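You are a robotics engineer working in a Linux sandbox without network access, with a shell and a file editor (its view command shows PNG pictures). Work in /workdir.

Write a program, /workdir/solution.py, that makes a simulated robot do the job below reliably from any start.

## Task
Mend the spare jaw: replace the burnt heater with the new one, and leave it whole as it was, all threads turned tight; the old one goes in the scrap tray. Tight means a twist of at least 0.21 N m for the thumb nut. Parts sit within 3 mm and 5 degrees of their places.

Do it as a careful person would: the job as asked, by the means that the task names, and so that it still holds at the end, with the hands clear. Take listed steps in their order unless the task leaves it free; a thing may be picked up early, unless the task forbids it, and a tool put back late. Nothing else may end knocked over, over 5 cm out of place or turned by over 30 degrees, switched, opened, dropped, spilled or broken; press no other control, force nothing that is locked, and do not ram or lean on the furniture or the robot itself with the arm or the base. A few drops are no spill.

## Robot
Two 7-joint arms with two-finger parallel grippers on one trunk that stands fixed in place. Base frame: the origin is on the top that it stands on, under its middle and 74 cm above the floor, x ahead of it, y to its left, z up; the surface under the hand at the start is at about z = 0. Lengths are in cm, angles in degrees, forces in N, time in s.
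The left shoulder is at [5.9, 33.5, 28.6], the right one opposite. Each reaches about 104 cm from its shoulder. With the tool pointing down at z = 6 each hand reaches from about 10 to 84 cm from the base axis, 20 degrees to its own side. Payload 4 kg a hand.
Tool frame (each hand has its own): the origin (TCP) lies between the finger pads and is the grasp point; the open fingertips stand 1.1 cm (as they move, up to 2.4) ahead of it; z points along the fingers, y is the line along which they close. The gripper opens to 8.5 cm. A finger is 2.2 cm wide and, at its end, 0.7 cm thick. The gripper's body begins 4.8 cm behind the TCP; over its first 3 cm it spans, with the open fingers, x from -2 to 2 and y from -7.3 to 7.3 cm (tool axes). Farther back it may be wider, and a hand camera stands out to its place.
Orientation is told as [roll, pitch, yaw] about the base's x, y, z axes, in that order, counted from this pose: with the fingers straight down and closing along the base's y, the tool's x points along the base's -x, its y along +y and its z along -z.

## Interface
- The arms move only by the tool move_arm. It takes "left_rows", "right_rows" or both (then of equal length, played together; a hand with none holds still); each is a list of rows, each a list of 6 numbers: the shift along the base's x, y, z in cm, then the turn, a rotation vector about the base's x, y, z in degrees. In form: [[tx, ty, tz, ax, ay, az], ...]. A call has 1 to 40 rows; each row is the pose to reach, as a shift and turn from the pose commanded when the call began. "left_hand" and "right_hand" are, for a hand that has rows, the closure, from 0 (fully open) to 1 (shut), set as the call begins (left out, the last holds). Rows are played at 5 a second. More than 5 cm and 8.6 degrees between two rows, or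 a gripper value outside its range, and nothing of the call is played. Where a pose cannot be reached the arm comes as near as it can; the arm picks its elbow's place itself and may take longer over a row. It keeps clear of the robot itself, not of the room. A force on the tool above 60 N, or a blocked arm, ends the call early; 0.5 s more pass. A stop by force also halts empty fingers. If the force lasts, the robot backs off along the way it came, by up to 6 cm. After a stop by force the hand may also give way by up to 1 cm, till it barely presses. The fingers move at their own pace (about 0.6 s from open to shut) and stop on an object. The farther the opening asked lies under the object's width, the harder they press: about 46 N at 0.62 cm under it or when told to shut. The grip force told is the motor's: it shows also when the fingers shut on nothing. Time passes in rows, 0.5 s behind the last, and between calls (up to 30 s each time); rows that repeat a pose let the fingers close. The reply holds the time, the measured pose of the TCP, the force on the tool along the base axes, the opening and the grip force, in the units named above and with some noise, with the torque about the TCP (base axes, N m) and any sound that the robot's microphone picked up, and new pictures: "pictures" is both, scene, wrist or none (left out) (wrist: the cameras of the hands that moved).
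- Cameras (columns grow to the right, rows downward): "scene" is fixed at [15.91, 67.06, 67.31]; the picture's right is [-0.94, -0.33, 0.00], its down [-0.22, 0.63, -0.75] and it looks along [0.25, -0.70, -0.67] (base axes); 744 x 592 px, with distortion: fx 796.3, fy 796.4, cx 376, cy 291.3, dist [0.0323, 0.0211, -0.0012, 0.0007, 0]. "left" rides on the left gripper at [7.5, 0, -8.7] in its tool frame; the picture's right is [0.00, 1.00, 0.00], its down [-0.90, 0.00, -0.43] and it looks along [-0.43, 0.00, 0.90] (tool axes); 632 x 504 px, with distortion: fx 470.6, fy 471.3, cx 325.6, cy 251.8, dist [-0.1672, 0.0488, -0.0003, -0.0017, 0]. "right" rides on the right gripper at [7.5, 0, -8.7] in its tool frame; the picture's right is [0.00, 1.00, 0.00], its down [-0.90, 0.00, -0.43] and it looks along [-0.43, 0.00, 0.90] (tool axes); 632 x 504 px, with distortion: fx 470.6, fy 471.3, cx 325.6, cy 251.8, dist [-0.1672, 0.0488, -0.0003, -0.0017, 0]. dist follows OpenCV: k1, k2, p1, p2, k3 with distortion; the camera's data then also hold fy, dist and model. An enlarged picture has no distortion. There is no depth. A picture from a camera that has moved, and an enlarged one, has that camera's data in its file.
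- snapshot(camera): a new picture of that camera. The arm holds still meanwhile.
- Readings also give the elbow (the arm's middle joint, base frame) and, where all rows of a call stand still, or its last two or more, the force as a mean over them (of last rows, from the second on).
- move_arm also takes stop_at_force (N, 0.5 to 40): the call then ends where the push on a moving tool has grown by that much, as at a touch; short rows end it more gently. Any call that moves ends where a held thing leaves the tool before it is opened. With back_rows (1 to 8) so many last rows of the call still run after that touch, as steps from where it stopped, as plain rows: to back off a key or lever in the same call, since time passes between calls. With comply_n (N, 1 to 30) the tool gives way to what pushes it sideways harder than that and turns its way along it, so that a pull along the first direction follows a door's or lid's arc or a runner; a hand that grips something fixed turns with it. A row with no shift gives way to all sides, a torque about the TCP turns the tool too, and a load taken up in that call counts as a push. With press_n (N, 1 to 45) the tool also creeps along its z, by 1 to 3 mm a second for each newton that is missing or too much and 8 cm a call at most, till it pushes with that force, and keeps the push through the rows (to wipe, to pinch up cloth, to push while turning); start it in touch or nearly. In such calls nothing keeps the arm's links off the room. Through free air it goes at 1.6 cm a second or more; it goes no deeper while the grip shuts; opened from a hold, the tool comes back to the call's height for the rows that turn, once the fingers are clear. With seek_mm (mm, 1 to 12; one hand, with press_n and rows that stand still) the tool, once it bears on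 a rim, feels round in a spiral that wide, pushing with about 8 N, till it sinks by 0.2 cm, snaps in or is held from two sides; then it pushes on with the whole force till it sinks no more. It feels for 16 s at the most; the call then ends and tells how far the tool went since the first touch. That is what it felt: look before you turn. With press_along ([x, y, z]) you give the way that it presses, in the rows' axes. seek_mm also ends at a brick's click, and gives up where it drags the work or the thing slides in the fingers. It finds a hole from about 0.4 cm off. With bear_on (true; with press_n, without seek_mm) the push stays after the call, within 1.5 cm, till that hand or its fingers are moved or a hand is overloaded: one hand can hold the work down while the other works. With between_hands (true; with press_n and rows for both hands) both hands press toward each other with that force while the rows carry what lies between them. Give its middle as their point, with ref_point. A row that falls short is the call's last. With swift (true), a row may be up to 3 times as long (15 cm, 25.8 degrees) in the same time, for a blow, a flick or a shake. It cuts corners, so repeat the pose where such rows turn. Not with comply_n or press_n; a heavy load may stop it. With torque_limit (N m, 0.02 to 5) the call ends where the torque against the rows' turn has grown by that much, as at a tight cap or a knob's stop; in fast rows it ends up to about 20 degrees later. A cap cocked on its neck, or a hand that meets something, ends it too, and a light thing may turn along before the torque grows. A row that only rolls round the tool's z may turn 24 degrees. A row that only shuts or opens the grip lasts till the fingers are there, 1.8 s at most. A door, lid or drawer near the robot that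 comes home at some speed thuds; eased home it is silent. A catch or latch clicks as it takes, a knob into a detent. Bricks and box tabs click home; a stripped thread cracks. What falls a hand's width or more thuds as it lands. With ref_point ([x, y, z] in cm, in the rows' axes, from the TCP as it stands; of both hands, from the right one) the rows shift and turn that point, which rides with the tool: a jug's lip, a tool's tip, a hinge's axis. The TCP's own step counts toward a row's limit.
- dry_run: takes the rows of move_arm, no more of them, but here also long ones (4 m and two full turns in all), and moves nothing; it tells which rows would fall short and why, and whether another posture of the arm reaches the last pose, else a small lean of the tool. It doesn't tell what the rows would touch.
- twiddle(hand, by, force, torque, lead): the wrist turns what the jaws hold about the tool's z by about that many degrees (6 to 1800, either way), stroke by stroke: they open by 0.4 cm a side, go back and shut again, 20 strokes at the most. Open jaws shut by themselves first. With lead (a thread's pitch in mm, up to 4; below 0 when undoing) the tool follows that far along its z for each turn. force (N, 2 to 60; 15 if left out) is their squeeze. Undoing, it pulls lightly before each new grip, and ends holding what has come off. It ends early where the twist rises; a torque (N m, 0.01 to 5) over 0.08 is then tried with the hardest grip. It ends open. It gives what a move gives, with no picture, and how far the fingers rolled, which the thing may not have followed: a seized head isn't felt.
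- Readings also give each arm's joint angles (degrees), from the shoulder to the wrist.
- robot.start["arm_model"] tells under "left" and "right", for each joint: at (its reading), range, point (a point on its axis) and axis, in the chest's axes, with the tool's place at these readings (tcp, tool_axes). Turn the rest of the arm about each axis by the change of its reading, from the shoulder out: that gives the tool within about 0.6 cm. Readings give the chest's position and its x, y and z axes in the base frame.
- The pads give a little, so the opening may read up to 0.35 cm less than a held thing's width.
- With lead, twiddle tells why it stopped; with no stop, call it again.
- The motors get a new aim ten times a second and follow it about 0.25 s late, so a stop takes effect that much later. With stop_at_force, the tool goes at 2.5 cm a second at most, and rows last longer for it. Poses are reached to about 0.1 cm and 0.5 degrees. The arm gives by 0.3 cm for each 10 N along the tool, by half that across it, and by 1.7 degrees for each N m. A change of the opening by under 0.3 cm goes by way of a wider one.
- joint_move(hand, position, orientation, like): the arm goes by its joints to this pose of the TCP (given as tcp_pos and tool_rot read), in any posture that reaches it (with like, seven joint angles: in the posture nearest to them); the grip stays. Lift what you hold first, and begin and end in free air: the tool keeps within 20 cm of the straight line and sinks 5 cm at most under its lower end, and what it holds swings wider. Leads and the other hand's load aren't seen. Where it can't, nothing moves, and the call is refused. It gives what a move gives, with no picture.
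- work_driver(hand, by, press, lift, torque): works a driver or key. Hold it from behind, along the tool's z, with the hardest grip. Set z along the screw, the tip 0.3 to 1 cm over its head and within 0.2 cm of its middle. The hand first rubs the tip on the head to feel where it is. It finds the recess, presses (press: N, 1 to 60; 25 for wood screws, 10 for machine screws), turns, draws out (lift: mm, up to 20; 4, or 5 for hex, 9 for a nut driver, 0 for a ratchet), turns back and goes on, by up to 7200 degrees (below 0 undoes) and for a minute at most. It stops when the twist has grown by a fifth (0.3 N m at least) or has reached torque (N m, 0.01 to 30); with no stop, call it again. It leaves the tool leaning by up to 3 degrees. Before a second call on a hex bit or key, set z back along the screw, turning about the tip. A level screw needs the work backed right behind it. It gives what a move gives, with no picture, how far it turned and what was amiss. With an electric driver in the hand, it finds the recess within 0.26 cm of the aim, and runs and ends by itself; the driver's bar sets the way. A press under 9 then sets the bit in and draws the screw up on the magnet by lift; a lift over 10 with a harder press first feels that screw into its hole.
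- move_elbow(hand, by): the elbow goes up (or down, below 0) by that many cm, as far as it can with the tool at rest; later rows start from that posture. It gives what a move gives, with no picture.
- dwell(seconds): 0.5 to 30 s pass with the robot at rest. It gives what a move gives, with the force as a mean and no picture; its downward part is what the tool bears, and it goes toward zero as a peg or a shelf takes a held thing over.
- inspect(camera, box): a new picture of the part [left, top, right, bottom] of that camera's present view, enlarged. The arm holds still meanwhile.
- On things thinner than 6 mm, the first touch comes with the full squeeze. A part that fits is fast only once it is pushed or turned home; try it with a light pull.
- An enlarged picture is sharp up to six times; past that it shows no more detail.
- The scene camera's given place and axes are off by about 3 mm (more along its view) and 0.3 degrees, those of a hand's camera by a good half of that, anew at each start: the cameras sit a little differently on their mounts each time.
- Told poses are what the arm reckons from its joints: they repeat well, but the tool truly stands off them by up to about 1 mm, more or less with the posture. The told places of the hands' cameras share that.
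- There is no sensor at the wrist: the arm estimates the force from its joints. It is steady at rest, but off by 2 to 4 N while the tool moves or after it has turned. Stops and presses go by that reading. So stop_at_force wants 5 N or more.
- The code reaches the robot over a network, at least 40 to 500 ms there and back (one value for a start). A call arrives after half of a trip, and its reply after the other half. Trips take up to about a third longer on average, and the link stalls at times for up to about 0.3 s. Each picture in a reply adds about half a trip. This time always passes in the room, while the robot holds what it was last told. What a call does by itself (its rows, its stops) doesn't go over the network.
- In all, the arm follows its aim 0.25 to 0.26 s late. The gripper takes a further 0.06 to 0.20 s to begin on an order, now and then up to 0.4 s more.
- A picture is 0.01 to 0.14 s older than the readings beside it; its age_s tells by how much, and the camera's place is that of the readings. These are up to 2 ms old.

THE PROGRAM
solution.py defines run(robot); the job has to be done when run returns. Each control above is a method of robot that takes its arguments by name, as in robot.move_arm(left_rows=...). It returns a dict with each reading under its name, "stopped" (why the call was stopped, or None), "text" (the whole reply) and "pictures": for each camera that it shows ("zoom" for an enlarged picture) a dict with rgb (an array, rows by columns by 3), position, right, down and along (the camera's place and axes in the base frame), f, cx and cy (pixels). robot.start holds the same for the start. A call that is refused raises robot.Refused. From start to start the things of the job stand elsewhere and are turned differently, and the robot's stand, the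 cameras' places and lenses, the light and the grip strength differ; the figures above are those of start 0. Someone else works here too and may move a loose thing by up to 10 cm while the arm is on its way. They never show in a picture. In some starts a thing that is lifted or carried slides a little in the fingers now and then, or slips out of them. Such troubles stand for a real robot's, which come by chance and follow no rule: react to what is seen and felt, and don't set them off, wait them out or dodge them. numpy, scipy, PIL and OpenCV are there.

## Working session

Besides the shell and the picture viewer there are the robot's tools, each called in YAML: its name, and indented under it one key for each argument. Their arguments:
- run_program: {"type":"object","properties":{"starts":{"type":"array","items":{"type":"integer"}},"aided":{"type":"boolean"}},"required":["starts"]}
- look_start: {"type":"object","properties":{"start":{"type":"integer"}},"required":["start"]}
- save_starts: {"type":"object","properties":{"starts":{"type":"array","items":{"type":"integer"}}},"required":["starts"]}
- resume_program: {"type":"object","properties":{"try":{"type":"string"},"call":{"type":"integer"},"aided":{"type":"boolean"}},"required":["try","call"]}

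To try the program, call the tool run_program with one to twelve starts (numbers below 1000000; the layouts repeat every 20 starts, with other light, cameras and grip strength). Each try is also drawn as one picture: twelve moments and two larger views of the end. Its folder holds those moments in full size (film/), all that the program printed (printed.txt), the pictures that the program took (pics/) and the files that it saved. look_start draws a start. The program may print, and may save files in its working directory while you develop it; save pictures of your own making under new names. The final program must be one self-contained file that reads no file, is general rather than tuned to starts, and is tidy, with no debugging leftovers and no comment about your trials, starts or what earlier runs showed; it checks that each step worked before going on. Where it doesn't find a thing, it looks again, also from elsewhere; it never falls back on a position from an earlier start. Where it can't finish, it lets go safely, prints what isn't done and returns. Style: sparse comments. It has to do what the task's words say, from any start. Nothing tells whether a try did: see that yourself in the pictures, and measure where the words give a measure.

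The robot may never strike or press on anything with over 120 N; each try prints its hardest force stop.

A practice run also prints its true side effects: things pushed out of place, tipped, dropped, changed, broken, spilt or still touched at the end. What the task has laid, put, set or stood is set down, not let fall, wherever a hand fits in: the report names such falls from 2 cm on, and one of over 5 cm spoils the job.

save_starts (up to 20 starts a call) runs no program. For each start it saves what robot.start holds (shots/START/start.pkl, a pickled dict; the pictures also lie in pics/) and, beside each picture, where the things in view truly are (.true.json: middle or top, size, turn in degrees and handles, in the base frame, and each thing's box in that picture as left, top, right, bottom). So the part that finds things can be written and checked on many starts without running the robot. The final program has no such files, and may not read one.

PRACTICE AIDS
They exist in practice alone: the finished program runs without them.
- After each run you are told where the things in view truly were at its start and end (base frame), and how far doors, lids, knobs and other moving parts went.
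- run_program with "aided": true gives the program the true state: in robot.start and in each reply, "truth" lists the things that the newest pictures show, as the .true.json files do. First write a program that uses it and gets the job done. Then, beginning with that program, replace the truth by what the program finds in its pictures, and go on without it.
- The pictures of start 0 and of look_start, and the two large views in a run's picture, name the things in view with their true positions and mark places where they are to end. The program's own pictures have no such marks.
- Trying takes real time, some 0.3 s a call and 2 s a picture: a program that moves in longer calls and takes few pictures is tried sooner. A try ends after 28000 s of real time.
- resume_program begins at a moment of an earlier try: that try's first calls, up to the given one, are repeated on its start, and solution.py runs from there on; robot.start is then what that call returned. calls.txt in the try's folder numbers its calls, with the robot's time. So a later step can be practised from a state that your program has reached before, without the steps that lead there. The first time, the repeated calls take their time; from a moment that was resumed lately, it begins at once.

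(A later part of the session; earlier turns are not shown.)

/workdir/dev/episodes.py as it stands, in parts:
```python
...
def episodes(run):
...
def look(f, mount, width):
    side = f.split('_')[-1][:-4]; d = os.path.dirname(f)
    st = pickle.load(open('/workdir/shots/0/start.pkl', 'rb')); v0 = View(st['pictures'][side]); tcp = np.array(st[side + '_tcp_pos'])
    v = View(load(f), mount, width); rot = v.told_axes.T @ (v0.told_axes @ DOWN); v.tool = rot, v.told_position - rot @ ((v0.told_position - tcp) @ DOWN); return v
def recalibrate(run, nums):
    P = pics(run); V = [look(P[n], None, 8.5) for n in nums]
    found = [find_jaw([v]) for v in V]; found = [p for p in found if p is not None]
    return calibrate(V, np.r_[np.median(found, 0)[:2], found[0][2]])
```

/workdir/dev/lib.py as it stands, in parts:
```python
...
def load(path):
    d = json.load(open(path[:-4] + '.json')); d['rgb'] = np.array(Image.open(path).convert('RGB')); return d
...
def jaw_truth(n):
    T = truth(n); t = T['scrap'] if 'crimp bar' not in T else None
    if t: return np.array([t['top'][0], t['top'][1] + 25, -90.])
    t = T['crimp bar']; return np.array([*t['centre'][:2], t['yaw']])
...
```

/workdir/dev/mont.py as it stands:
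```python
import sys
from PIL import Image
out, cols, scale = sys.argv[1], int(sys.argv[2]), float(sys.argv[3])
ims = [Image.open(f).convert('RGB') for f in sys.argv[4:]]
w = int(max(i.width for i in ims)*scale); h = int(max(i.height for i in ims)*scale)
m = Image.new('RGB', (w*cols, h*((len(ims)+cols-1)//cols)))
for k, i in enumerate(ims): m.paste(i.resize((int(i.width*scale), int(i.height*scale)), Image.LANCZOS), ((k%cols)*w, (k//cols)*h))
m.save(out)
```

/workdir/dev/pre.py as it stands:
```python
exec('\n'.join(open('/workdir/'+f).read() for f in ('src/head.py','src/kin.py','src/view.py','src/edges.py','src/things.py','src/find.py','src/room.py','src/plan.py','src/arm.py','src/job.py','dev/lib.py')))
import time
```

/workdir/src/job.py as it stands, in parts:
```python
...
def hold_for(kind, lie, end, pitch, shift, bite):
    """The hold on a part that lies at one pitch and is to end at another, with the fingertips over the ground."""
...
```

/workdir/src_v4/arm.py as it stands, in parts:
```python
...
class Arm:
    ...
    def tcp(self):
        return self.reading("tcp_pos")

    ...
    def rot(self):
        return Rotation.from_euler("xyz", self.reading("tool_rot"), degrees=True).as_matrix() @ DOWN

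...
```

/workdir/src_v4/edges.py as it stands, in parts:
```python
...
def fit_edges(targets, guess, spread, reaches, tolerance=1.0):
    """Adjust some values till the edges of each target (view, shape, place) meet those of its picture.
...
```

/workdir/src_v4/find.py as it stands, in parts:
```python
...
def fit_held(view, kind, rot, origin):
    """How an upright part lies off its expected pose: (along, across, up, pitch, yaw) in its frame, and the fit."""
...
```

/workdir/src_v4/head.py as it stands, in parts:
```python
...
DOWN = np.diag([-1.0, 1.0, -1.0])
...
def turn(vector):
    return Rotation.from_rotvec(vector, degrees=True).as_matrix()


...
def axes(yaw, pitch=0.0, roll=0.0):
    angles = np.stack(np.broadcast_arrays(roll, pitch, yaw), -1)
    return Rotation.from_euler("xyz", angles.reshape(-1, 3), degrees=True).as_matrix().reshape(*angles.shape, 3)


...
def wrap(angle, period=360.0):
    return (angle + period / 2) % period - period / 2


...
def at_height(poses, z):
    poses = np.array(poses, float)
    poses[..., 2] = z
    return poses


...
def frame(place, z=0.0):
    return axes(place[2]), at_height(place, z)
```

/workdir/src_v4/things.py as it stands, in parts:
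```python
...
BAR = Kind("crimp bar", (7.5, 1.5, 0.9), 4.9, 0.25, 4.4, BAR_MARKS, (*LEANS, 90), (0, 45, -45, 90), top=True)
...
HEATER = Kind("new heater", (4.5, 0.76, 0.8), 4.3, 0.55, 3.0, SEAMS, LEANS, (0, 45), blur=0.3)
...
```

```bash
cd /workdir && export OMP_NUM_THREADS=1 && cat > dev/t_seat.py <<'EOF'
exec(open('/workdir/dev/pre.py').read()); exec(open('/workdir/dev/episodes.py').read())
np.set_printoptions(precision=2, suppress=True, linewidth=200)
for arg in sys.argv[1:]:
    run, t0, t1 = arg.split(','); d = '/workdir/runs/' + run; n = int(run[-4:]) % 20
    files = sorted((f for f in glob.glob(d + '/pics/*.png') if '/000_' not in f), key=lambda f: int(f.split('/')[-1].split('_')[0]))
    t = [float(l.split()[1]) for l in open(d + '/calls.txt') if 'snapshot' in l]
    z = [json.load(open(f[:-4] + '.json'))['position'][2] for f in files]
    first = next(i for i, v in enumerate(z) if v < 23); side = files[first].split('_')[-1][:-4]
    cal = [f for f, v in zip(files[:first - 1], z) if side in f.split('/')[-1] and v < 44][-4:]
    jaw, mount, q = recalibrate(run, [int(f.split('/')[-1].split('_')[0]) for f in cal]); true = jaw_truth(n)
    print(run, side, len(cal), 'jaw - true', jaw - true if abs(jaw[2] - true[2]) < 90 else jaw - true - [0, 0, 360], 'mount', mount, 'q %.2f' % q)
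    for f, tt in zip(files, t):
        if not float(t0) <= tt <= float(t1) or side not in f.split('/')[-1]: continue
        v = look(f, mount, 3.0); rot, tcp = v.tool
        if np.linalg.norm(tcp[:2] - jaw[:2]) > 1.5: continue
        yaw = np.degrees(np.arctan2(-rot[1, 0], -rot[0, 0])); J = axes(jaw[2])
        seen, qq = fit_edges([(v, jaw_edges, lambda values, _: frame(values))], jaw, np.array([1, 1, 3]), (8, 4, 2))
        best = max(((*fit_held(v, k, rot @ DOWN, tcp + rot @ hold_for(k, 0, 0, 0, 0, k.bite)[:3]), k.name[:5]) for k in (BAR, HEATER)), key=lambda x: x[1])
        print('  t%.0f' % tt, 'tcp-jaw', (tcp - at_height(jaw, 0)) @ J, 'yaw %.2f' % wrap(yaw - jaw[2], 180), 'tilt', rot[:2, 2] @ J[:2, :2] * 57.3, '| seen jaw', np.r_[(seen - jaw)[:2] @ J[:2, :2], seen[2] - jaw[2]], '%.2f' % qq, '| held', best[2], best[0], '%.2f' % best[1])
EOF
(python dev/t_seat.py 029_start1025,540,690 029_start1033,520,580 029_start1019,480,560 > /tmp/a.txt 2>&1 & python dev/t_seat.py 028_start1018,590,720 029_start1031,505,745 > /tmp/b.txt 2>&1; wait); cat /tmp/a.txt /tmp/b.txt
```

```text
029_start1025 left 4 jaw - true [-0.01 -0.1   0.21] mount [-0.13 -0.16  0.02 -0.2   0.23  0.36] q 0.92
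  t544 tcp-jaw [ 0.04 -0.07 12.34] yaw 0.31 tilt [ 0.13 -0.19] | seen jaw [-0.02  0.05  0.02] 0.87 | held new h [-0.03  0.02  0.1   1.01 -0.47] 0.77
  t551 tcp-jaw [ 0.02 -0.05  7.99] yaw -0.14 tilt [ 0.13 -0.19] | seen jaw [-0.05  0.01 -0.02] 0.64 | held new h [-0.03  0.02  0.1   0.97 -0.5 ] 0.69
  t559 tcp-jaw [-0.03 -0.02  8.01] yaw -0.07 tilt [-0.13 -0.41] | seen jaw [-0.05  0.02 -0.01] 0.57 | held new h [-0.27 -0.02 -0.35 -1.73 -0.16] 0.61
  t577 tcp-jaw [-0.05 -0.04 12.42] yaw 0.34 tilt [-0.04 -0.06] | seen jaw [-0.02  0.04  0.01] 0.63 | held new h [ 0.48  0.    0.31  0.34 -0.37] 0.69
  t583 tcp-jaw [-0.5  -0.03 12.  ] yaw -0.15 tilt [-0.06 -0.08] | seen jaw [-0.05  0.03  0.05] 0.60 | held new h [ 0.47  0.    0.31  0.2  -0.27] 0.71
  t589 tcp-jaw [-1.04 -0.02 12.04] yaw 0.33 tilt [-0.05 -0.06] | seen jaw [-0.05  0.05  0.03] 0.60 | held crimp [-0.05 -0.01  0.12  0.65 -0.2 ] 0.88
  t596 tcp-jaw [-0.71 -0.05 12.01] yaw 0.31 tilt [-0.08 -0.09] | seen jaw [-0.04  0.03  0.04] 0.60 | held crimp [-0.05 -0.01  0.15  0.6  -0.13] 0.86
  t602 tcp-jaw [-0.89 -0.17 12.  ] yaw -0.18 tilt [-0.06 -0.07] | seen jaw [-0.07  0.05  0.03] 0.58 | held crimp [-0.03  0.    0.16  0.09 -0.07] 0.84
  t608 tcp-jaw [-0.94  0.05 11.98] yaw -0.19 tilt [-0.07 -0.07] | seen jaw [-0.05  0.03  0.02] 0.57 | held crimp [-0.03 -0.    0.17 -0.02 -0.05] 0.86
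  t621 tcp-jaw [-1.44 -0.03 12.  ] yaw 0.13 tilt [ 0.16 -0.29] | seen jaw [-0.03  0.04  0.02] 0.56 | held new h [ 0.47  0.01  0.34 -0.45 -0.13] 0.70
  t662 tcp-jaw [-0.05 -0.03 12.36] yaw -0.34 tilt [-0.16 -0.14] | seen jaw [-0.03  0.03 -0.01] 0.57 | held crimp [ 0.01 -0.01  0.07  0.54 -0.06] 0.79
  t669 tcp-jaw [ 0.03  0.01 12.06] yaw 0.10 tilt [-0.13 -0.14] | seen jaw [-0.06  0.03  0.01] 0.61 | held crimp [ 0.03 -0.    0.08  0.11 -0.05] 0.85
  t682 tcp-jaw [0.01 0.01 8.13] yaw -0.18 tilt [0.18 0.02] | seen jaw [-0.04  0.03 -0.02] 0.65 | held new h [ 0.2  -0.3  -0.29 -1.28 -0.04] 0.74
029_start1033 left 4 jaw - true [ 0.15 -0.04  0.11] mount [ 0.16  0.08  0.18  0.18 -0.02 -0.02] q 0.91
  t524 tcp-jaw [ 0.    0.05 12.34] yaw 0.07 tilt [0.11 0.07] | seen jaw [ 0.04 -0.05 -0.02] 0.90 | held new h [ 0.09  0.01  0.08  1.3  -0.44] 0.70
  t532 tcp-jaw [0.24 0.04 7.99] yaw 0.07 tilt [0.16 0.08] | seen jaw [ 0.01 -0.09 -0.07] 0.86 | held new h [ 0.06 -0.01  0.18  1.44  0.  ] 0.72
  t539 tcp-jaw [0.09 0.03 7.93] yaw 0.06 tilt [0.18 0.13] | seen jaw [-0.02 -0.06  0.01] 0.90 | held new h [-0.17  0.13 -0.29 -0.69 -0.13] 0.81
  t556 tcp-jaw [-0.01  0.1  12.38] yaw 0.02 tilt [-0.06 -0.18] | seen jaw [ 0.02 -0.05 -0.03] 0.85 | held crimp [0.08 0.   0.08 0.14 0.01] 0.98
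  t570 tcp-jaw [ 0.15  0.08 11.98] yaw 0.05 tilt [0.02 0.03] | seen jaw [ 0.   -0.05 -0.02] 0.85 | held crimp [ 0.06  0.01  0.14  0.7  -0.14] 0.87
029_start1019 right 4 jaw - true [ 0.01 -0.1  -0.04] mount [ 0.22  0.11 -0.31  0.12  0.24  0.17] q 0.92
  t520 tcp-jaw [-0.04  0.04 12.4 ] yaw 0.02 tilt [ 0.06 -0.13] | seen jaw [-0.08  0.02 -0.02] 0.87 | held new h [-0.02  0.05 -0.    0.83  0.1 ] 0.82
  t526 tcp-jaw [-0.05 -0.03  7.93] yaw 0.07 tilt [-0.06  0.  ] | seen jaw [-0.04  0.04  0.01] 0.84 | held new h [-0.32  0.03 -0.28 -2.69 -0.19] 0.59
  t545 tcp-jaw [ 0.05  0.01 12.4 ] yaw -0.25 tilt [0.19 0.04] | seen jaw [-0.08  0.    0.04] 0.57 | held crimp [ 0.06  0.01  0.03 -0.47 -0.05] 0.96
  t558 tcp-jaw [-0.1   0.03  8.12] yaw 0.39 tilt [-0.35  0.07] | seen jaw [-0.06  0.04  0.05] 0.82 | held new h [ 0.2  -0.26 -0.31 -2.29 -0.04] 0.73
028_start1018 left 4 jaw - true [-0.03  0.03 -0.01] mount [-0.1   0.01  0.09 -0.02  0.05 -0.05] q 0.92
  t598 tcp-jaw [-0.03  0.   12.33] yaw 0.18 tilt [-0.35  0.01] | seen jaw [0.05 0.03 0.01] 0.58 | held new h [-0.07  0.01  0.29 -0.23 -0.1 ] 0.64
  t605 tcp-jaw [-0.46  0.   11.97] yaw 0.16 tilt [-0.04 -0.  ] | seen jaw [0.   0.02 0.02] 0.57 | held crimp [ 0.1  -0.    0.11 -0.09 -0.06] 0.88
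  t611 tcp-jaw [-0.81 -0.05 11.94] yaw 0.18 tilt [-0.05 -0.02] | seen jaw [0.03 0.   0.05] 0.60 | held crimp [ 0.1  -0.    0.09  0.11 -0.08] 0.85
  t618 tcp-jaw [-0.64 -0.05 11.97] yaw -0.16 tilt [-0.05 -0.22] | seen jaw [ 0.02 -0.01 -0.05] 0.63 | held crimp [ 0.09 -0.01  0.08  0.4  -0.11] 0.92
  t625 tcp-jaw [-0.72 -0.13 11.94] yaw -0.18 tilt [-0.05 -0.23] | seen jaw [ 0.02  0.   -0.02] 0.61 | held crimp [ 0.05 -0.01  0.18  1.72 -0.02] 0.79
  t632 tcp-jaw [-0.8   0.08 11.96] yaw 0.35 tilt [ 0.02 -0.2 ] | seen jaw [ 0.02 -0.01 -0.  ] 0.58 | held crimp [ 0.1  -0.    0.11 -0.21 -0.04] 0.94
  t639 tcp-jaw [-0.91 -0.01 12.  ] yaw 0.02 tilt [-0.26 -0.22] | seen jaw [ 0.02  0.02 -0.  ] 0.64 | held crimp [ 0.1  -0.    0.1   0.35 -0.09] 0.92
  t645 tcp-jaw [-0.52  0.02 11.93] yaw -0.02 tilt [ 0.09 -0.09] | seen jaw [ 0.03  0.01 -0.  ] 0.58 | held crimp [ 0.09 -0.    0.11  0.09 -0.07] 0.91
  t652 tcp-jaw [-0.69 -0.25 11.94] yaw 0.43 tilt [ 0.06 -0.13] | seen jaw [ 0.03 -0.   -0.01] 0.62 | held crimp [ 0.09 -0.01  0.08  0.4  -0.13] 0.86
  t687 tcp-jaw [ 0.02 -0.01 12.33] yaw 0.21 tilt [-0.2  -0.05] | seen jaw [0.05 0.   0.  ] 0.57 | held crimp [-0.05 -0.    0.04  0.01 -0.16] 0.92
  t700 tcp-jaw [ 0.02 -0.03  8.1 ] yaw 0.24 tilt [-0.03  0.01] | seen jaw [0.   0.01 0.03] 0.83 | held new h [ 0.16  0.05 -0.35 -1.77 -0.19] 0.75
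029_start1031 right 4 jaw - true [-0.04 -0.06 -0.01] mount [ 0.17 -0.06 -0.47  0.14 -0.1  -0.01] q 0.93
  t511 tcp-jaw [-0.01 -0.02 12.43] yaw 0.17 tilt [0.02 0.16] | seen jaw [-0.14  0.05 -0.06] 0.84 | held new h [-0.07  0.01  0.    0.18 -0.1 ] 0.77
  t518 tcp-jaw [ 0.14 -0.04  7.99] yaw -0.11 tilt [ 0.09 -0.28] | seen jaw [-0.05  0.01 -0.07] 0.82 | held new h [ 0.33  0.01  0.11  1.07 -0.01] 0.69
  t525 tcp-jaw [ 0.24 -0.05  7.99] yaw -0.12 tilt [0.28 0.12] | seen jaw [-0.07  0.   -0.15] 0.78 | held new h [-0.05  0.02 -0.08  1.42  0.1 ] 0.87
  t532 tcp-jaw [-0.06 -0.01  8.  ] yaw -0.03 tilt [-0.02  0.1 ] | seen jaw [-0.12  0.04 -0.04] 0.84 | held new h [-0.07  0.02 -0.01  1.47  0.1 ] 0.79
  t540 tcp-jaw [0.09 0.07 7.97] yaw -0.00 tilt [0.03 0.25] | seen jaw [-0.12 -0.02 -0.07] 0.74 | held new h [-0.05  0.02 -0.07  2.13  0.07] 0.76
  t547 tcp-jaw [ 0.08 -0.12  7.98] yaw 0.02 tilt [0.18 0.05] | seen jaw [-0.1   0.02 -0.06] 0.83 | held new h [ 0.04  0.04 -0.33 -1.91 -0.28] 0.78
  t554 tcp-jaw [ 0.31 -0.03  7.99] yaw -0.09 tilt [-0.22  0.02] | seen jaw [-0.05  0.   -0.11] 0.77 | held new h [-0.03  0.02 -0.07  1.09  0.12] 0.81
  t561 tcp-jaw [-0.18 -0.02  8.06] yaw 0.03 tilt [0.21 0.26] | seen jaw [-0.11  0.03 -0.06] 0.84 | held new h [-0.04  0.02 -0.05  1.33  0.09] 0.74
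  t570 tcp-jaw [0.05 0.24 8.01] yaw 0.06 tilt [0.06 0.34] | seen jaw [-0.13  0.02 -0.06] 0.74 | held new h [-0.06  0.02  0.01  1.96  0.06] 0.77
  t700 tcp-jaw [-0.02 -0.01 12.48] yaw -0.20 tilt [-0.08  0.06] | seen jaw [-0.11  0.01 -0.03] 0.87 | held new h [-0.03  0.01 -0.02  2.83 -0.  ] 0.86
  t709 tcp-jaw [ 0.12 -0.09  7.97] yaw -0.13 tilt [-0.04  0.07] | seen jaw [-0.1   0.01 -0.05] 0.83 | held new h [-0.04  0.02  0.03  2.39  0.11] 0.77
  t716 tcp-jaw [ 0.19 -0.03  8.02] yaw -0.13 tilt [-0.03  0.04] | seen jaw [-0.06 -0.01 -0.11] 0.76 | held new h [-0.04  0.02  0.03  2.14  0.05] 0.79
  t724 tcp-jaw [-0.06 -0.01  7.99] yaw -0.15 tilt [-0.05  0.06] | seen jaw [-0.1   0.   -0.09] 0.76 | held new h [-0.04  0.02  0.03  2.13  0.12] 0.78
  t731 tcp-jaw [0.03 0.11 8.02] yaw 0.01 tilt [0.43 0.11] | seen jaw [-0.1   0.02 -0.08] 0.72 | held new h [-0.04  0.02  0.02  2.1   0.06] 0.75
  t740 tcp-jaw [-0.01 -0.1   8.17] yaw 0.01 tilt [-0.05  0.14] | seen jaw [-0.12  0.02 -0.04] 0.84 | held new h [-0.51  0.01 -0.02  0.02 -0.04] 0.51
```

```bash
cd /workdir && export OMP_NUM_THREADS=1 && cat > dev/t_held.py <<'EOF'
exec(open('/workdir/dev/pre.py').read()); exec(open('/workdir/dev/episodes.py').read())
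np.set_printoptions(precision=2, suppress=True, linewidth=200)
def collect(run):
    d = '/workdir/runs/' + run; n = int(run[-4:]) % 20; out = []
    files = sorted((f for f in glob.glob(d + '/pics/*.png') if '/000_' not in f), key=lambda f: int(f.split('/')[-1].split('_')[0]))
    t = [float(l.split()[1]) for l in open(d + '/calls.txt') if 'snapshot' in l]
    z = [json.load(open(f[:-4] + '.json'))['position'][2] for f in files]
    first = next(i for i, v in enumerate(z) if v < 23); side = files[first].split('_')[-1][:-4]
    cal = [f for f, v in zip(files[:first - 1], z) if side in f.split('/')[-1] and v < 44][-4:]
    jaw, mount, q = recalibrate(run, [int(f.split('/')[-1].split('_')[0]) for f in cal])
    for f, tt, zz in zip(files, t, z):
        if side not in f.split('/')[-1] or zz > 23: continue
        rot, tcp = look(f, mount, 3.0).tool
        if np.linalg.norm(tcp[:2] - jaw[:2]) < 1.6: out.append((run, tt, f, mount, jaw, tcp[2]))
    return out
if __name__ == '__main__':
    pickle.dump(sum((collect(r) for r in sys.argv[2:]), []), open(sys.argv[1], 'wb'))
EOF
(python dev/t_held.py /tmp/ha.pkl $(cd runs; ls -d 028_*) & python dev/t_held.py /tmp/hb.pkl $(cd runs; ls -d 029_*); wait); python - <<'EOF'
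import pickle
H = pickle.load(open('/tmp/ha.pkl', 'rb')) + pickle.load(open('/tmp/hb.pkl', 'rb')); last = None
for run, t, f, m, j, z in H:
    if run != last: print('\n' + run[-4:], end=' '); last = run
    print('%s:%.1f' % (f.split('/')[-1][:3], z), end=' ')
EOF
P=runs/029_start1031/pics; ls $P/*.png | sed 's/.*\///' | sed -n 26,62p | tr '\n' ' '
```

```text
1000 243:12.4 250:8.0 267:12.4 274:8.1 
1001 241:12.3 247:8.0 253:7.9 281:12.3 288:8.1 
1004 237:12.4 243:7.7 260:12.3 266:8.2 
1005 268:12.4 275:7.9 291:12.4 298:8.1 
1006 237:12.5 243:8.0 250:7.6 264:12.4 271:8.1 
1009 235:12.4 241:7.7 258:12.4 264:8.1 
1010 262:12.4 268:8.0 275:7.7 288:12.4 295:8.1 
1011 237:12.4 244:7.6 260:12.3 267:8.1 
1013 264:12.3 270:7.9 331:12.4 337:7.8 
1015 265:12.3 272:8.0 334:12.3 340:8.1 
1017 270:12.4 276:7.7 293:12.4 300:8.1 
1018 272:12.3 278:7.9 295:12.3 301:12.0 307:11.9 313:12.0 319:11.9 326:12.0 332:12.0 338:11.9 344:11.9 372:12.3 379:8.1 
1002 229:12.3 235:7.9 252:12.3 259:8.1 
1003 241:12.5 248:7.8 271:12.4 277:8.1 
1007 235:12.4 242:8.0 273:12.4 280:8.2 
1008 239:12.4 246:8.0 261:12.4 267:8.1 
1012 238:12.4 244:8.0 261:12.4 267:8.2 
1014 240:12.4 246:8.1 252:8.0 269:12.4 275:8.1 
1016 236:12.4 241:7.7 258:12.4 264:8.1 
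1019 243:12.4 249:7.9 265:12.4 272:8.1 
1025 269:12.3 276:8.0 283:8.0 299:12.4 306:12.0 312:12.0 318:12.0 324:12.0 330:12.0 343:12.0 380:12.4 386:12.1 393:8.1 
1031 237:12.4 243:8.0 250:8.0 256:8.0 262:8.0 268:8.0 275:8.0 281:8.1 288:8.0 371:12.5 378:8.0 384:8.0 391:8.0 397:8.0 404:8.2 420:12.4 427:8.1 
1033 259:12.3 266:8.0 272:7.9 287:12.4 295:12.0 301:8.1 
1035 257:12.4 264:7.9 280:12.3 287:8.1 224_right.png 226_right.png 237_right.png 243_right.png 250_right.png 256_right.png 262_right.png 268_right.png 275_right.png 281_right.png 288_right.png 298_right.png 304_right.png 307_right.png 309_right.png 323_right.png 326_right.png 330_right.png 342_right.png 349_right.png 352_right.png 355_right.png 359_right.png 361_right.png 371_right.png 378_right.png 384_right.png 391_right.png 397_right.png 404_right.png 408_right.png 410_right.png 420_right.png 427_right.png 431_right.png 433_right.png 443_right.png 
```

```bash
cd /workdir && export OMP_NUM_THREADS=1 && cat > /tmp/t5.py <<'EOF'
exec(open('/workdir/dev/t_held.py').read().split("if __name__")[0])
H = pickle.load(open(sys.argv[1], 'rb'))
BARS = {1000:[267],1001:[281],1004:[260],1005:[291],1006:[264],1009:[258],1010:[288],1011:[260],1013:[331],1015:[334],1017:[293],1018:[295,301,319,372],1002:[252],1003:[271],1007:[273],1008:[261],1012:[261],1014:[269],1016:[258],1019:[265],1025:[299,306,312,343,380,386],1031:[420],1033:[287,295],1035:[280]}
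for run, t, f, mount, jaw, z in H:
    if int(f.split('/')[-1][:3]) not in BARS[int(run[-4:])]: continue
    v = look(f, mount, 3.0); tool, tcp = v.tool; k = BAR
    rot, origin = tool @ DOWN, tcp + tool @ hold_for(k, 0, 0, 0, 0, k.bite)[:3]
    old = fit_held(v, k, rot, origin); res = []
    place = lambda values, _: (rot @ turn([0, values[3], values[4]]), origin + rot @ values[:3])
    for a in np.arange(-1.2, 1.21, 0.3):
        x, q = fit_edges([(v, k.face, place)], [a, 0, 0, 0, 0], np.array([0.3, 0.1, 0.1, 1.0, 0.5]), (6, 3, 2), 1.5); res.append('%5.2f:%.2f' % (x[0], q))
    print(run[-4:], f.split('/')[-1][:3], 'old', old[0][[0, 2, 3]], '%.2f' % old[1], '|', ' '.join(res), flush=True)
EOF
(python /tmp/t5.py /tmp/ha.pkl > /tmp/a.txt 2>&1 & python /tmp/t5.py /tmp/hb.pkl > /tmp/b.txt 2>&1; wait); cat /tmp/a.txt /tmp/b.txt; P=runs/029_start1031/pics; python dev/mont.py /tmp/o5.png 3 0.7 $P/237_right.png $P/256_right.png $P/371_right.png $P/384_right.png $P/404_right.png runs/029_start1019/pics/243_right.png
```

```text
1000 267 old [ 0.05  0.04 -0.1 ] 0.90 | -1.17:0.55 -0.84:0.57 -0.52:0.53 -0.26:0.57  0.00:0.64  0.18:0.67  0.63:0.61  0.92:0.62  1.31:0.60
1001 281 old [ 0.09  0.04 -0.25] 0.90 | -1.25:0.55 -0.87:0.53 -0.62:0.60 -0.38:0.60  0.00:0.49  0.26:0.55  0.60:0.49  0.97:0.55  1.17:0.49
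1004 260 old [ 0.06  0.03 -0.45] 0.89 | -1.28:0.54 -0.84:0.57 -0.49:0.59 -0.26:0.59  0.00:0.68  0.39:0.57  0.63:0.53  0.94:0.57  1.32:0.53
1005 291 old [ 0.01  0.05 -0.35] 0.90 | -1.27:0.48 -0.87:0.51 -0.49:0.55 -0.30:0.56  0.00:0.89  0.33:0.61  0.57:0.54  0.89:0.57  1.18:0.60
1006 264 old [ 0.04  0.03 -0.19] 0.84 | -1.32:0.52 -0.89:0.52 -0.64:0.45 -0.40:0.47  0.00:0.68  0.30:0.58  0.60:0.53  0.87:0.57  1.20:0.54
1009 258 old [-0.08  0.06 -0.75] 0.98 | -1.26:0.49 -0.98:0.51 -0.55:0.59 -0.21:0.61  0.00:0.65  0.32:0.60  0.52:0.56  0.81:0.57  1.11:0.57
1010 288 old [-0.    0.03 -0.19] 0.89 | -1.22:0.47 -0.92:0.48 -0.53:0.51 -0.35:0.66  0.00:0.90  0.23:0.56  0.72:0.53  0.80:0.56  1.17:0.56
1011 260 old [0.04 0.04 0.16] 0.94 | -1.22:0.58 -0.83:0.56 -0.53:0.60 -0.28:0.71  0.00:0.68  0.32:0.61  0.66:0.58  0.92:0.67  1.21:0.64
1013 331 old [-0.05  0.05 -0.07] 0.92 | -1.22:0.48 -0.97:0.49 -0.57:0.60 -0.41:0.53  0.00:0.70  0.28:0.51  0.57:0.54  0.84:0.57  1.13:0.54
1015 334 old [ 0.06  0.02 -0.21] 0.94 | -1.29:0.54 -0.84:0.52 -0.55:0.51 -0.26:0.62  0.00:0.70  0.35:0.58  0.63:0.55  0.95:0.57  1.25:0.54
1017 293 old [-0.02 -0.03  0.34] 0.91 | -1.22:0.54 -0.90:0.55 -0.51:0.61 -0.30:0.61  0.00:0.85  0.35:0.58  0.57:0.58  0.86:0.60  1.20:0.58
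1018 295 old [-0.46 -0.1   0.86] 0.51 | -1.31:0.61 -0.79:0.55 -0.65:0.54 -0.21:0.58  0.00:0.60  0.22:0.69  0.68:0.59  0.98:0.60  1.23:0.54
1018 301 old [ 0.1   0.11 -0.09] 0.88 | -1.38:0.56 -0.93:0.55 -0.60:0.49 -0.33:0.56  0.00:0.61  0.20:0.64  0.55:0.58  0.98:0.58  1.26:0.54
1018 319 old [0.05 0.18 1.72] 0.79 | -1.23:0.54 -0.92:0.50 -0.69:0.50 -0.40:0.55  0.00:0.51  0.20:0.67  0.54:0.56  0.90:0.59  1.15:0.53
1018 372 old [-0.05  0.04  0.01] 0.92 | -1.26:0.54 -0.94:0.55 -0.56:0.58 -0.38:0.74  0.00:0.68  0.30:0.61  0.64:0.59  0.77:0.59  1.11:0.60
1002 252 old [-0.02  0.06 -0.04] 0.91 | -1.30:0.49 -0.90:0.51 -0.66:0.54 -0.36:0.54  0.00:0.87  0.21:0.60  0.50:0.56  0.82:0.58  1.11:0.56
1003 271 old [0.12 0.03 0.19] 0.90 | -1.42:0.54 -0.83:0.48 -0.59:0.50 -0.27:0.56  0.00:0.60  0.12:0.90  0.62:0.54  1.00:0.57  1.31:0.54
1007 273 old [-0.07 -0.01 -0.04] 0.92 | -1.28:0.53 -0.95:0.54 -0.53:0.55 -0.14:0.66  0.00:0.62  0.36:0.61  0.68:0.56  0.83:0.58  1.19:0.59
1008 261 old [-0.11  0.05 -0.18] 0.94 | -1.30:0.51 -0.89:0.53 -0.69:0.54 -0.41:0.59  0.00:0.65  0.31:0.55  0.64:0.49  0.78:0.57  1.12:0.50
1012 261 old [-0.09  0.01 -0.11] 0.95 | -1.31:0.54 -0.97:0.52 -0.57:0.60 -0.36:0.56  0.00:0.66  0.29:0.57  0.65:0.53  0.80:0.56  1.17:0.57
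1014 269 old [ 0.01  0.08 -0.08] 0.99 | -1.32:0.55 -0.88:0.55 -0.51:0.60 -0.31:0.57  0.00:0.89  0.22:0.64  0.41:0.58  0.90:0.61  1.17:0.57
1016 258 old [-0.07  0.07 -0.05] 0.98 | -1.27:0.54 -0.94:0.58 -0.69:0.57 -0.34:0.70  0.00:0.75  0.23:0.65  0.62:0.59  0.81:0.64  1.20:0.60
1019 265 old [ 0.06  0.03 -0.47] 0.96 | -1.35:0.54 -0.83:0.57 -0.64:0.57 -0.24:0.59  0.00:0.63  0.17:0.65  0.55:0.57  0.85:0.60  1.17:0.56
1025 299 old [-0.47 -0.05 -0.26] 0.49 | -1.22:0.54 -0.95:0.56 -0.54:0.62 -0.36:0.61  0.00:0.54  0.26:0.59  0.53:0.59  0.82:0.60  1.17:0.55
1025 306 old [-0.02 -0.02 -0.47] 0.59 | -1.20:0.47 -0.95:0.50 -0.62:0.45 -0.43:0.57  0.00:0.51  0.14:0.57  0.45:0.54  0.80:0.51  1.10:0.52
1025 312 old [-0.05  0.12  0.65] 0.88 | -1.27:0.53 -0.96:0.56 -0.64:0.50 -0.36:0.58  0.00:0.73  0.24:0.61  0.49:0.53  0.84:0.58  1.15:0.60
1025 343 old [-0.04  0.    0.27] 0.64 | -1.21:0.60 -0.96:0.54 -0.71:0.47 -0.43:0.54  0.00:0.65  0.10:0.58  0.43:0.61  0.77:0.61  1.03:0.60
1025 380 old [0.01 0.07 0.54] 0.79 | -1.18:0.51 -0.90:0.58 -0.56:0.57 -0.32:0.58  0.00:0.67  0.23:0.56  0.54:0.53  0.90:0.58  1.17:0.53
1025 386 old [0.03 0.08 0.11] 0.85 | -1.27:0.51 -0.89:0.55 -0.61:0.47 -0.42:0.65  0.00:0.67  0.31:0.57  0.42:0.59  0.83:0.57  1.16:0.55
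1031 420 old [-0.04  0.08 -0.18] 0.93 | -1.24:0.53 -0.93:0.55 -0.57:0.56 -0.36:0.55  0.00:0.68  0.21:0.67  0.54:0.60  0.84:0.63  1.20:0.58
1033 287 old [0.08 0.08 0.14] 0.98 | -1.22:0.60 -0.81:0.60 -0.62:0.57 -0.35:0.62  0.00:0.61  0.27:0.68  0.52:0.65  0.97:0.69  1.24:0.62
1033 295 old [0.06 0.14 0.7 ] 0.87 | -1.16:0.56 -0.83:0.60 -0.68:0.59 -0.26:0.65  0.00:0.54  0.23:0.70  0.55:0.66  0.92:0.62  1.17:0.61
1035 280 old [ 0.02  0.04 -0.41] 0.89 | -1.26:0.49 -0.87:0.51 -0.66:0.50 -0.30:0.56  0.00:0.91  0.36:0.52  0.56:0.55  0.85:0.57  1.14:0.54
```

View /tmp/o5.png

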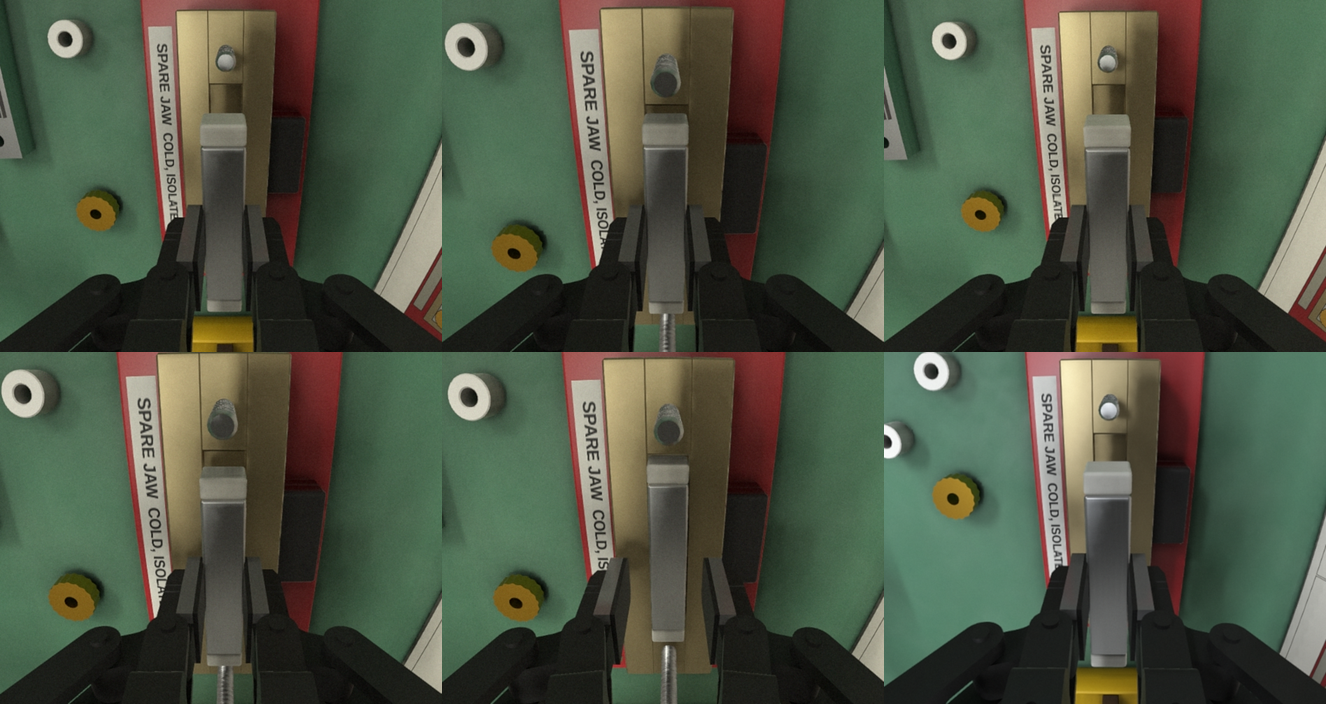

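```bash
cd /workdir && cmp solution.py fallback_v4.py && echo same && wc solution.py && python -m py_compile solution.py && echo compiles && grep -nE "open\(|truth|pickle|\.save|imwrite|start ?[0-9]{2,}" solution.py | head; ls -d */ | head -50
```

```text
same
 1742 10322 83764 solution.py
compiles
677:    def is_open(self, points):
1254:        return self.room.gap_to_things(points, spared) * self.room.is_open(points)
__pycache__/
dev/
pics/
runs/
shots/
src/
src_v1/
src_v2/
src_v3/
src_v3b/
src_v4/
start0/
```

```bash
cd /workdir && ls runs | tail -30; for d in $(ls -d runs/028*/ runs/029*/ runs/028*/*/ runs/029*/*/ 2>/dev/null); do if [ -f $d/printed.txt ]; then echo "== $d"; cat $d/printed.txt | cut -c1-200 | head -20; fi; done
```

```text
027_start725
027_start727
027_start730
027_start732
027_start737
027_start738
028_start1000
028_start1001
028_start1004
028_start1005
028_start1006
028_start1009
028_start1010
028_start1011
028_start1013
028_start1015
028_start1017
028_start1018
029_start1002
029_start1003
029_start1007
029_start1008
029_start1012
029_start1014
029_start1016
029_start1019
029_start1025
029_start1031
029_start1033
029_start1035
== runs/028_start1000/
thumb nut: it left the fingers
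thumb nut: it is nowhere to be seen
thumb nut: it is nowhere to be seen
thumb nut: it is nowhere to be seen
thumb nut: it is nowhere to be seen
Stopped: the thumb nut could not be put on the jaw.
Not done: tighten both thumb nuts.
== runs/028_start1001/
The jaw is mended.
== runs/028_start1004/
The jaw is mended.
== runs/028_start1005/
The jaw is mended.
== runs/028_start1006/
The jaw is mended.
== runs/028_start1009/
The jaw is mended.
== runs/028_start1010/
The jaw is mended.
== runs/028_start1011/
The jaw is mended.
== runs/028_start1013/
The jaw is mended.
== runs/028_start1015/
The jaw is mended.
== runs/028_start1017/
The jaw is mended.
== runs/028_start1018/
The jaw is mended.
== runs/029_start1002/
The jaw is mended.
== runs/029_start1003/
The jaw is mended.
== runs/029_start1007/
The jaw is mended.
== runs/029_start1008/
The jaw is mended.
== runs/029_start1012/
The jaw is mended.
== runs/029_start1014/
thumb nut: it left the fingers
The jaw is mended.
== runs/029_start1016/
The jaw is mended.
== runs/029_start1019/
The jaw is mended.
== runs/029_start1025/
thumb nut: it is no longer in the fingers
thumb nut: it is no longer in the fingers
thumb nut: no way to take it was found
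thumb nut: no way to take it was found
thumb nut: no way to take it was found
The jaw is mended.
== runs/029_start1031/
new heater: it left the fingers
The jaw is mended.
== runs/029_start1033/
The jaw is mended.
== runs/029_start1035/
The jaw is mended.
```

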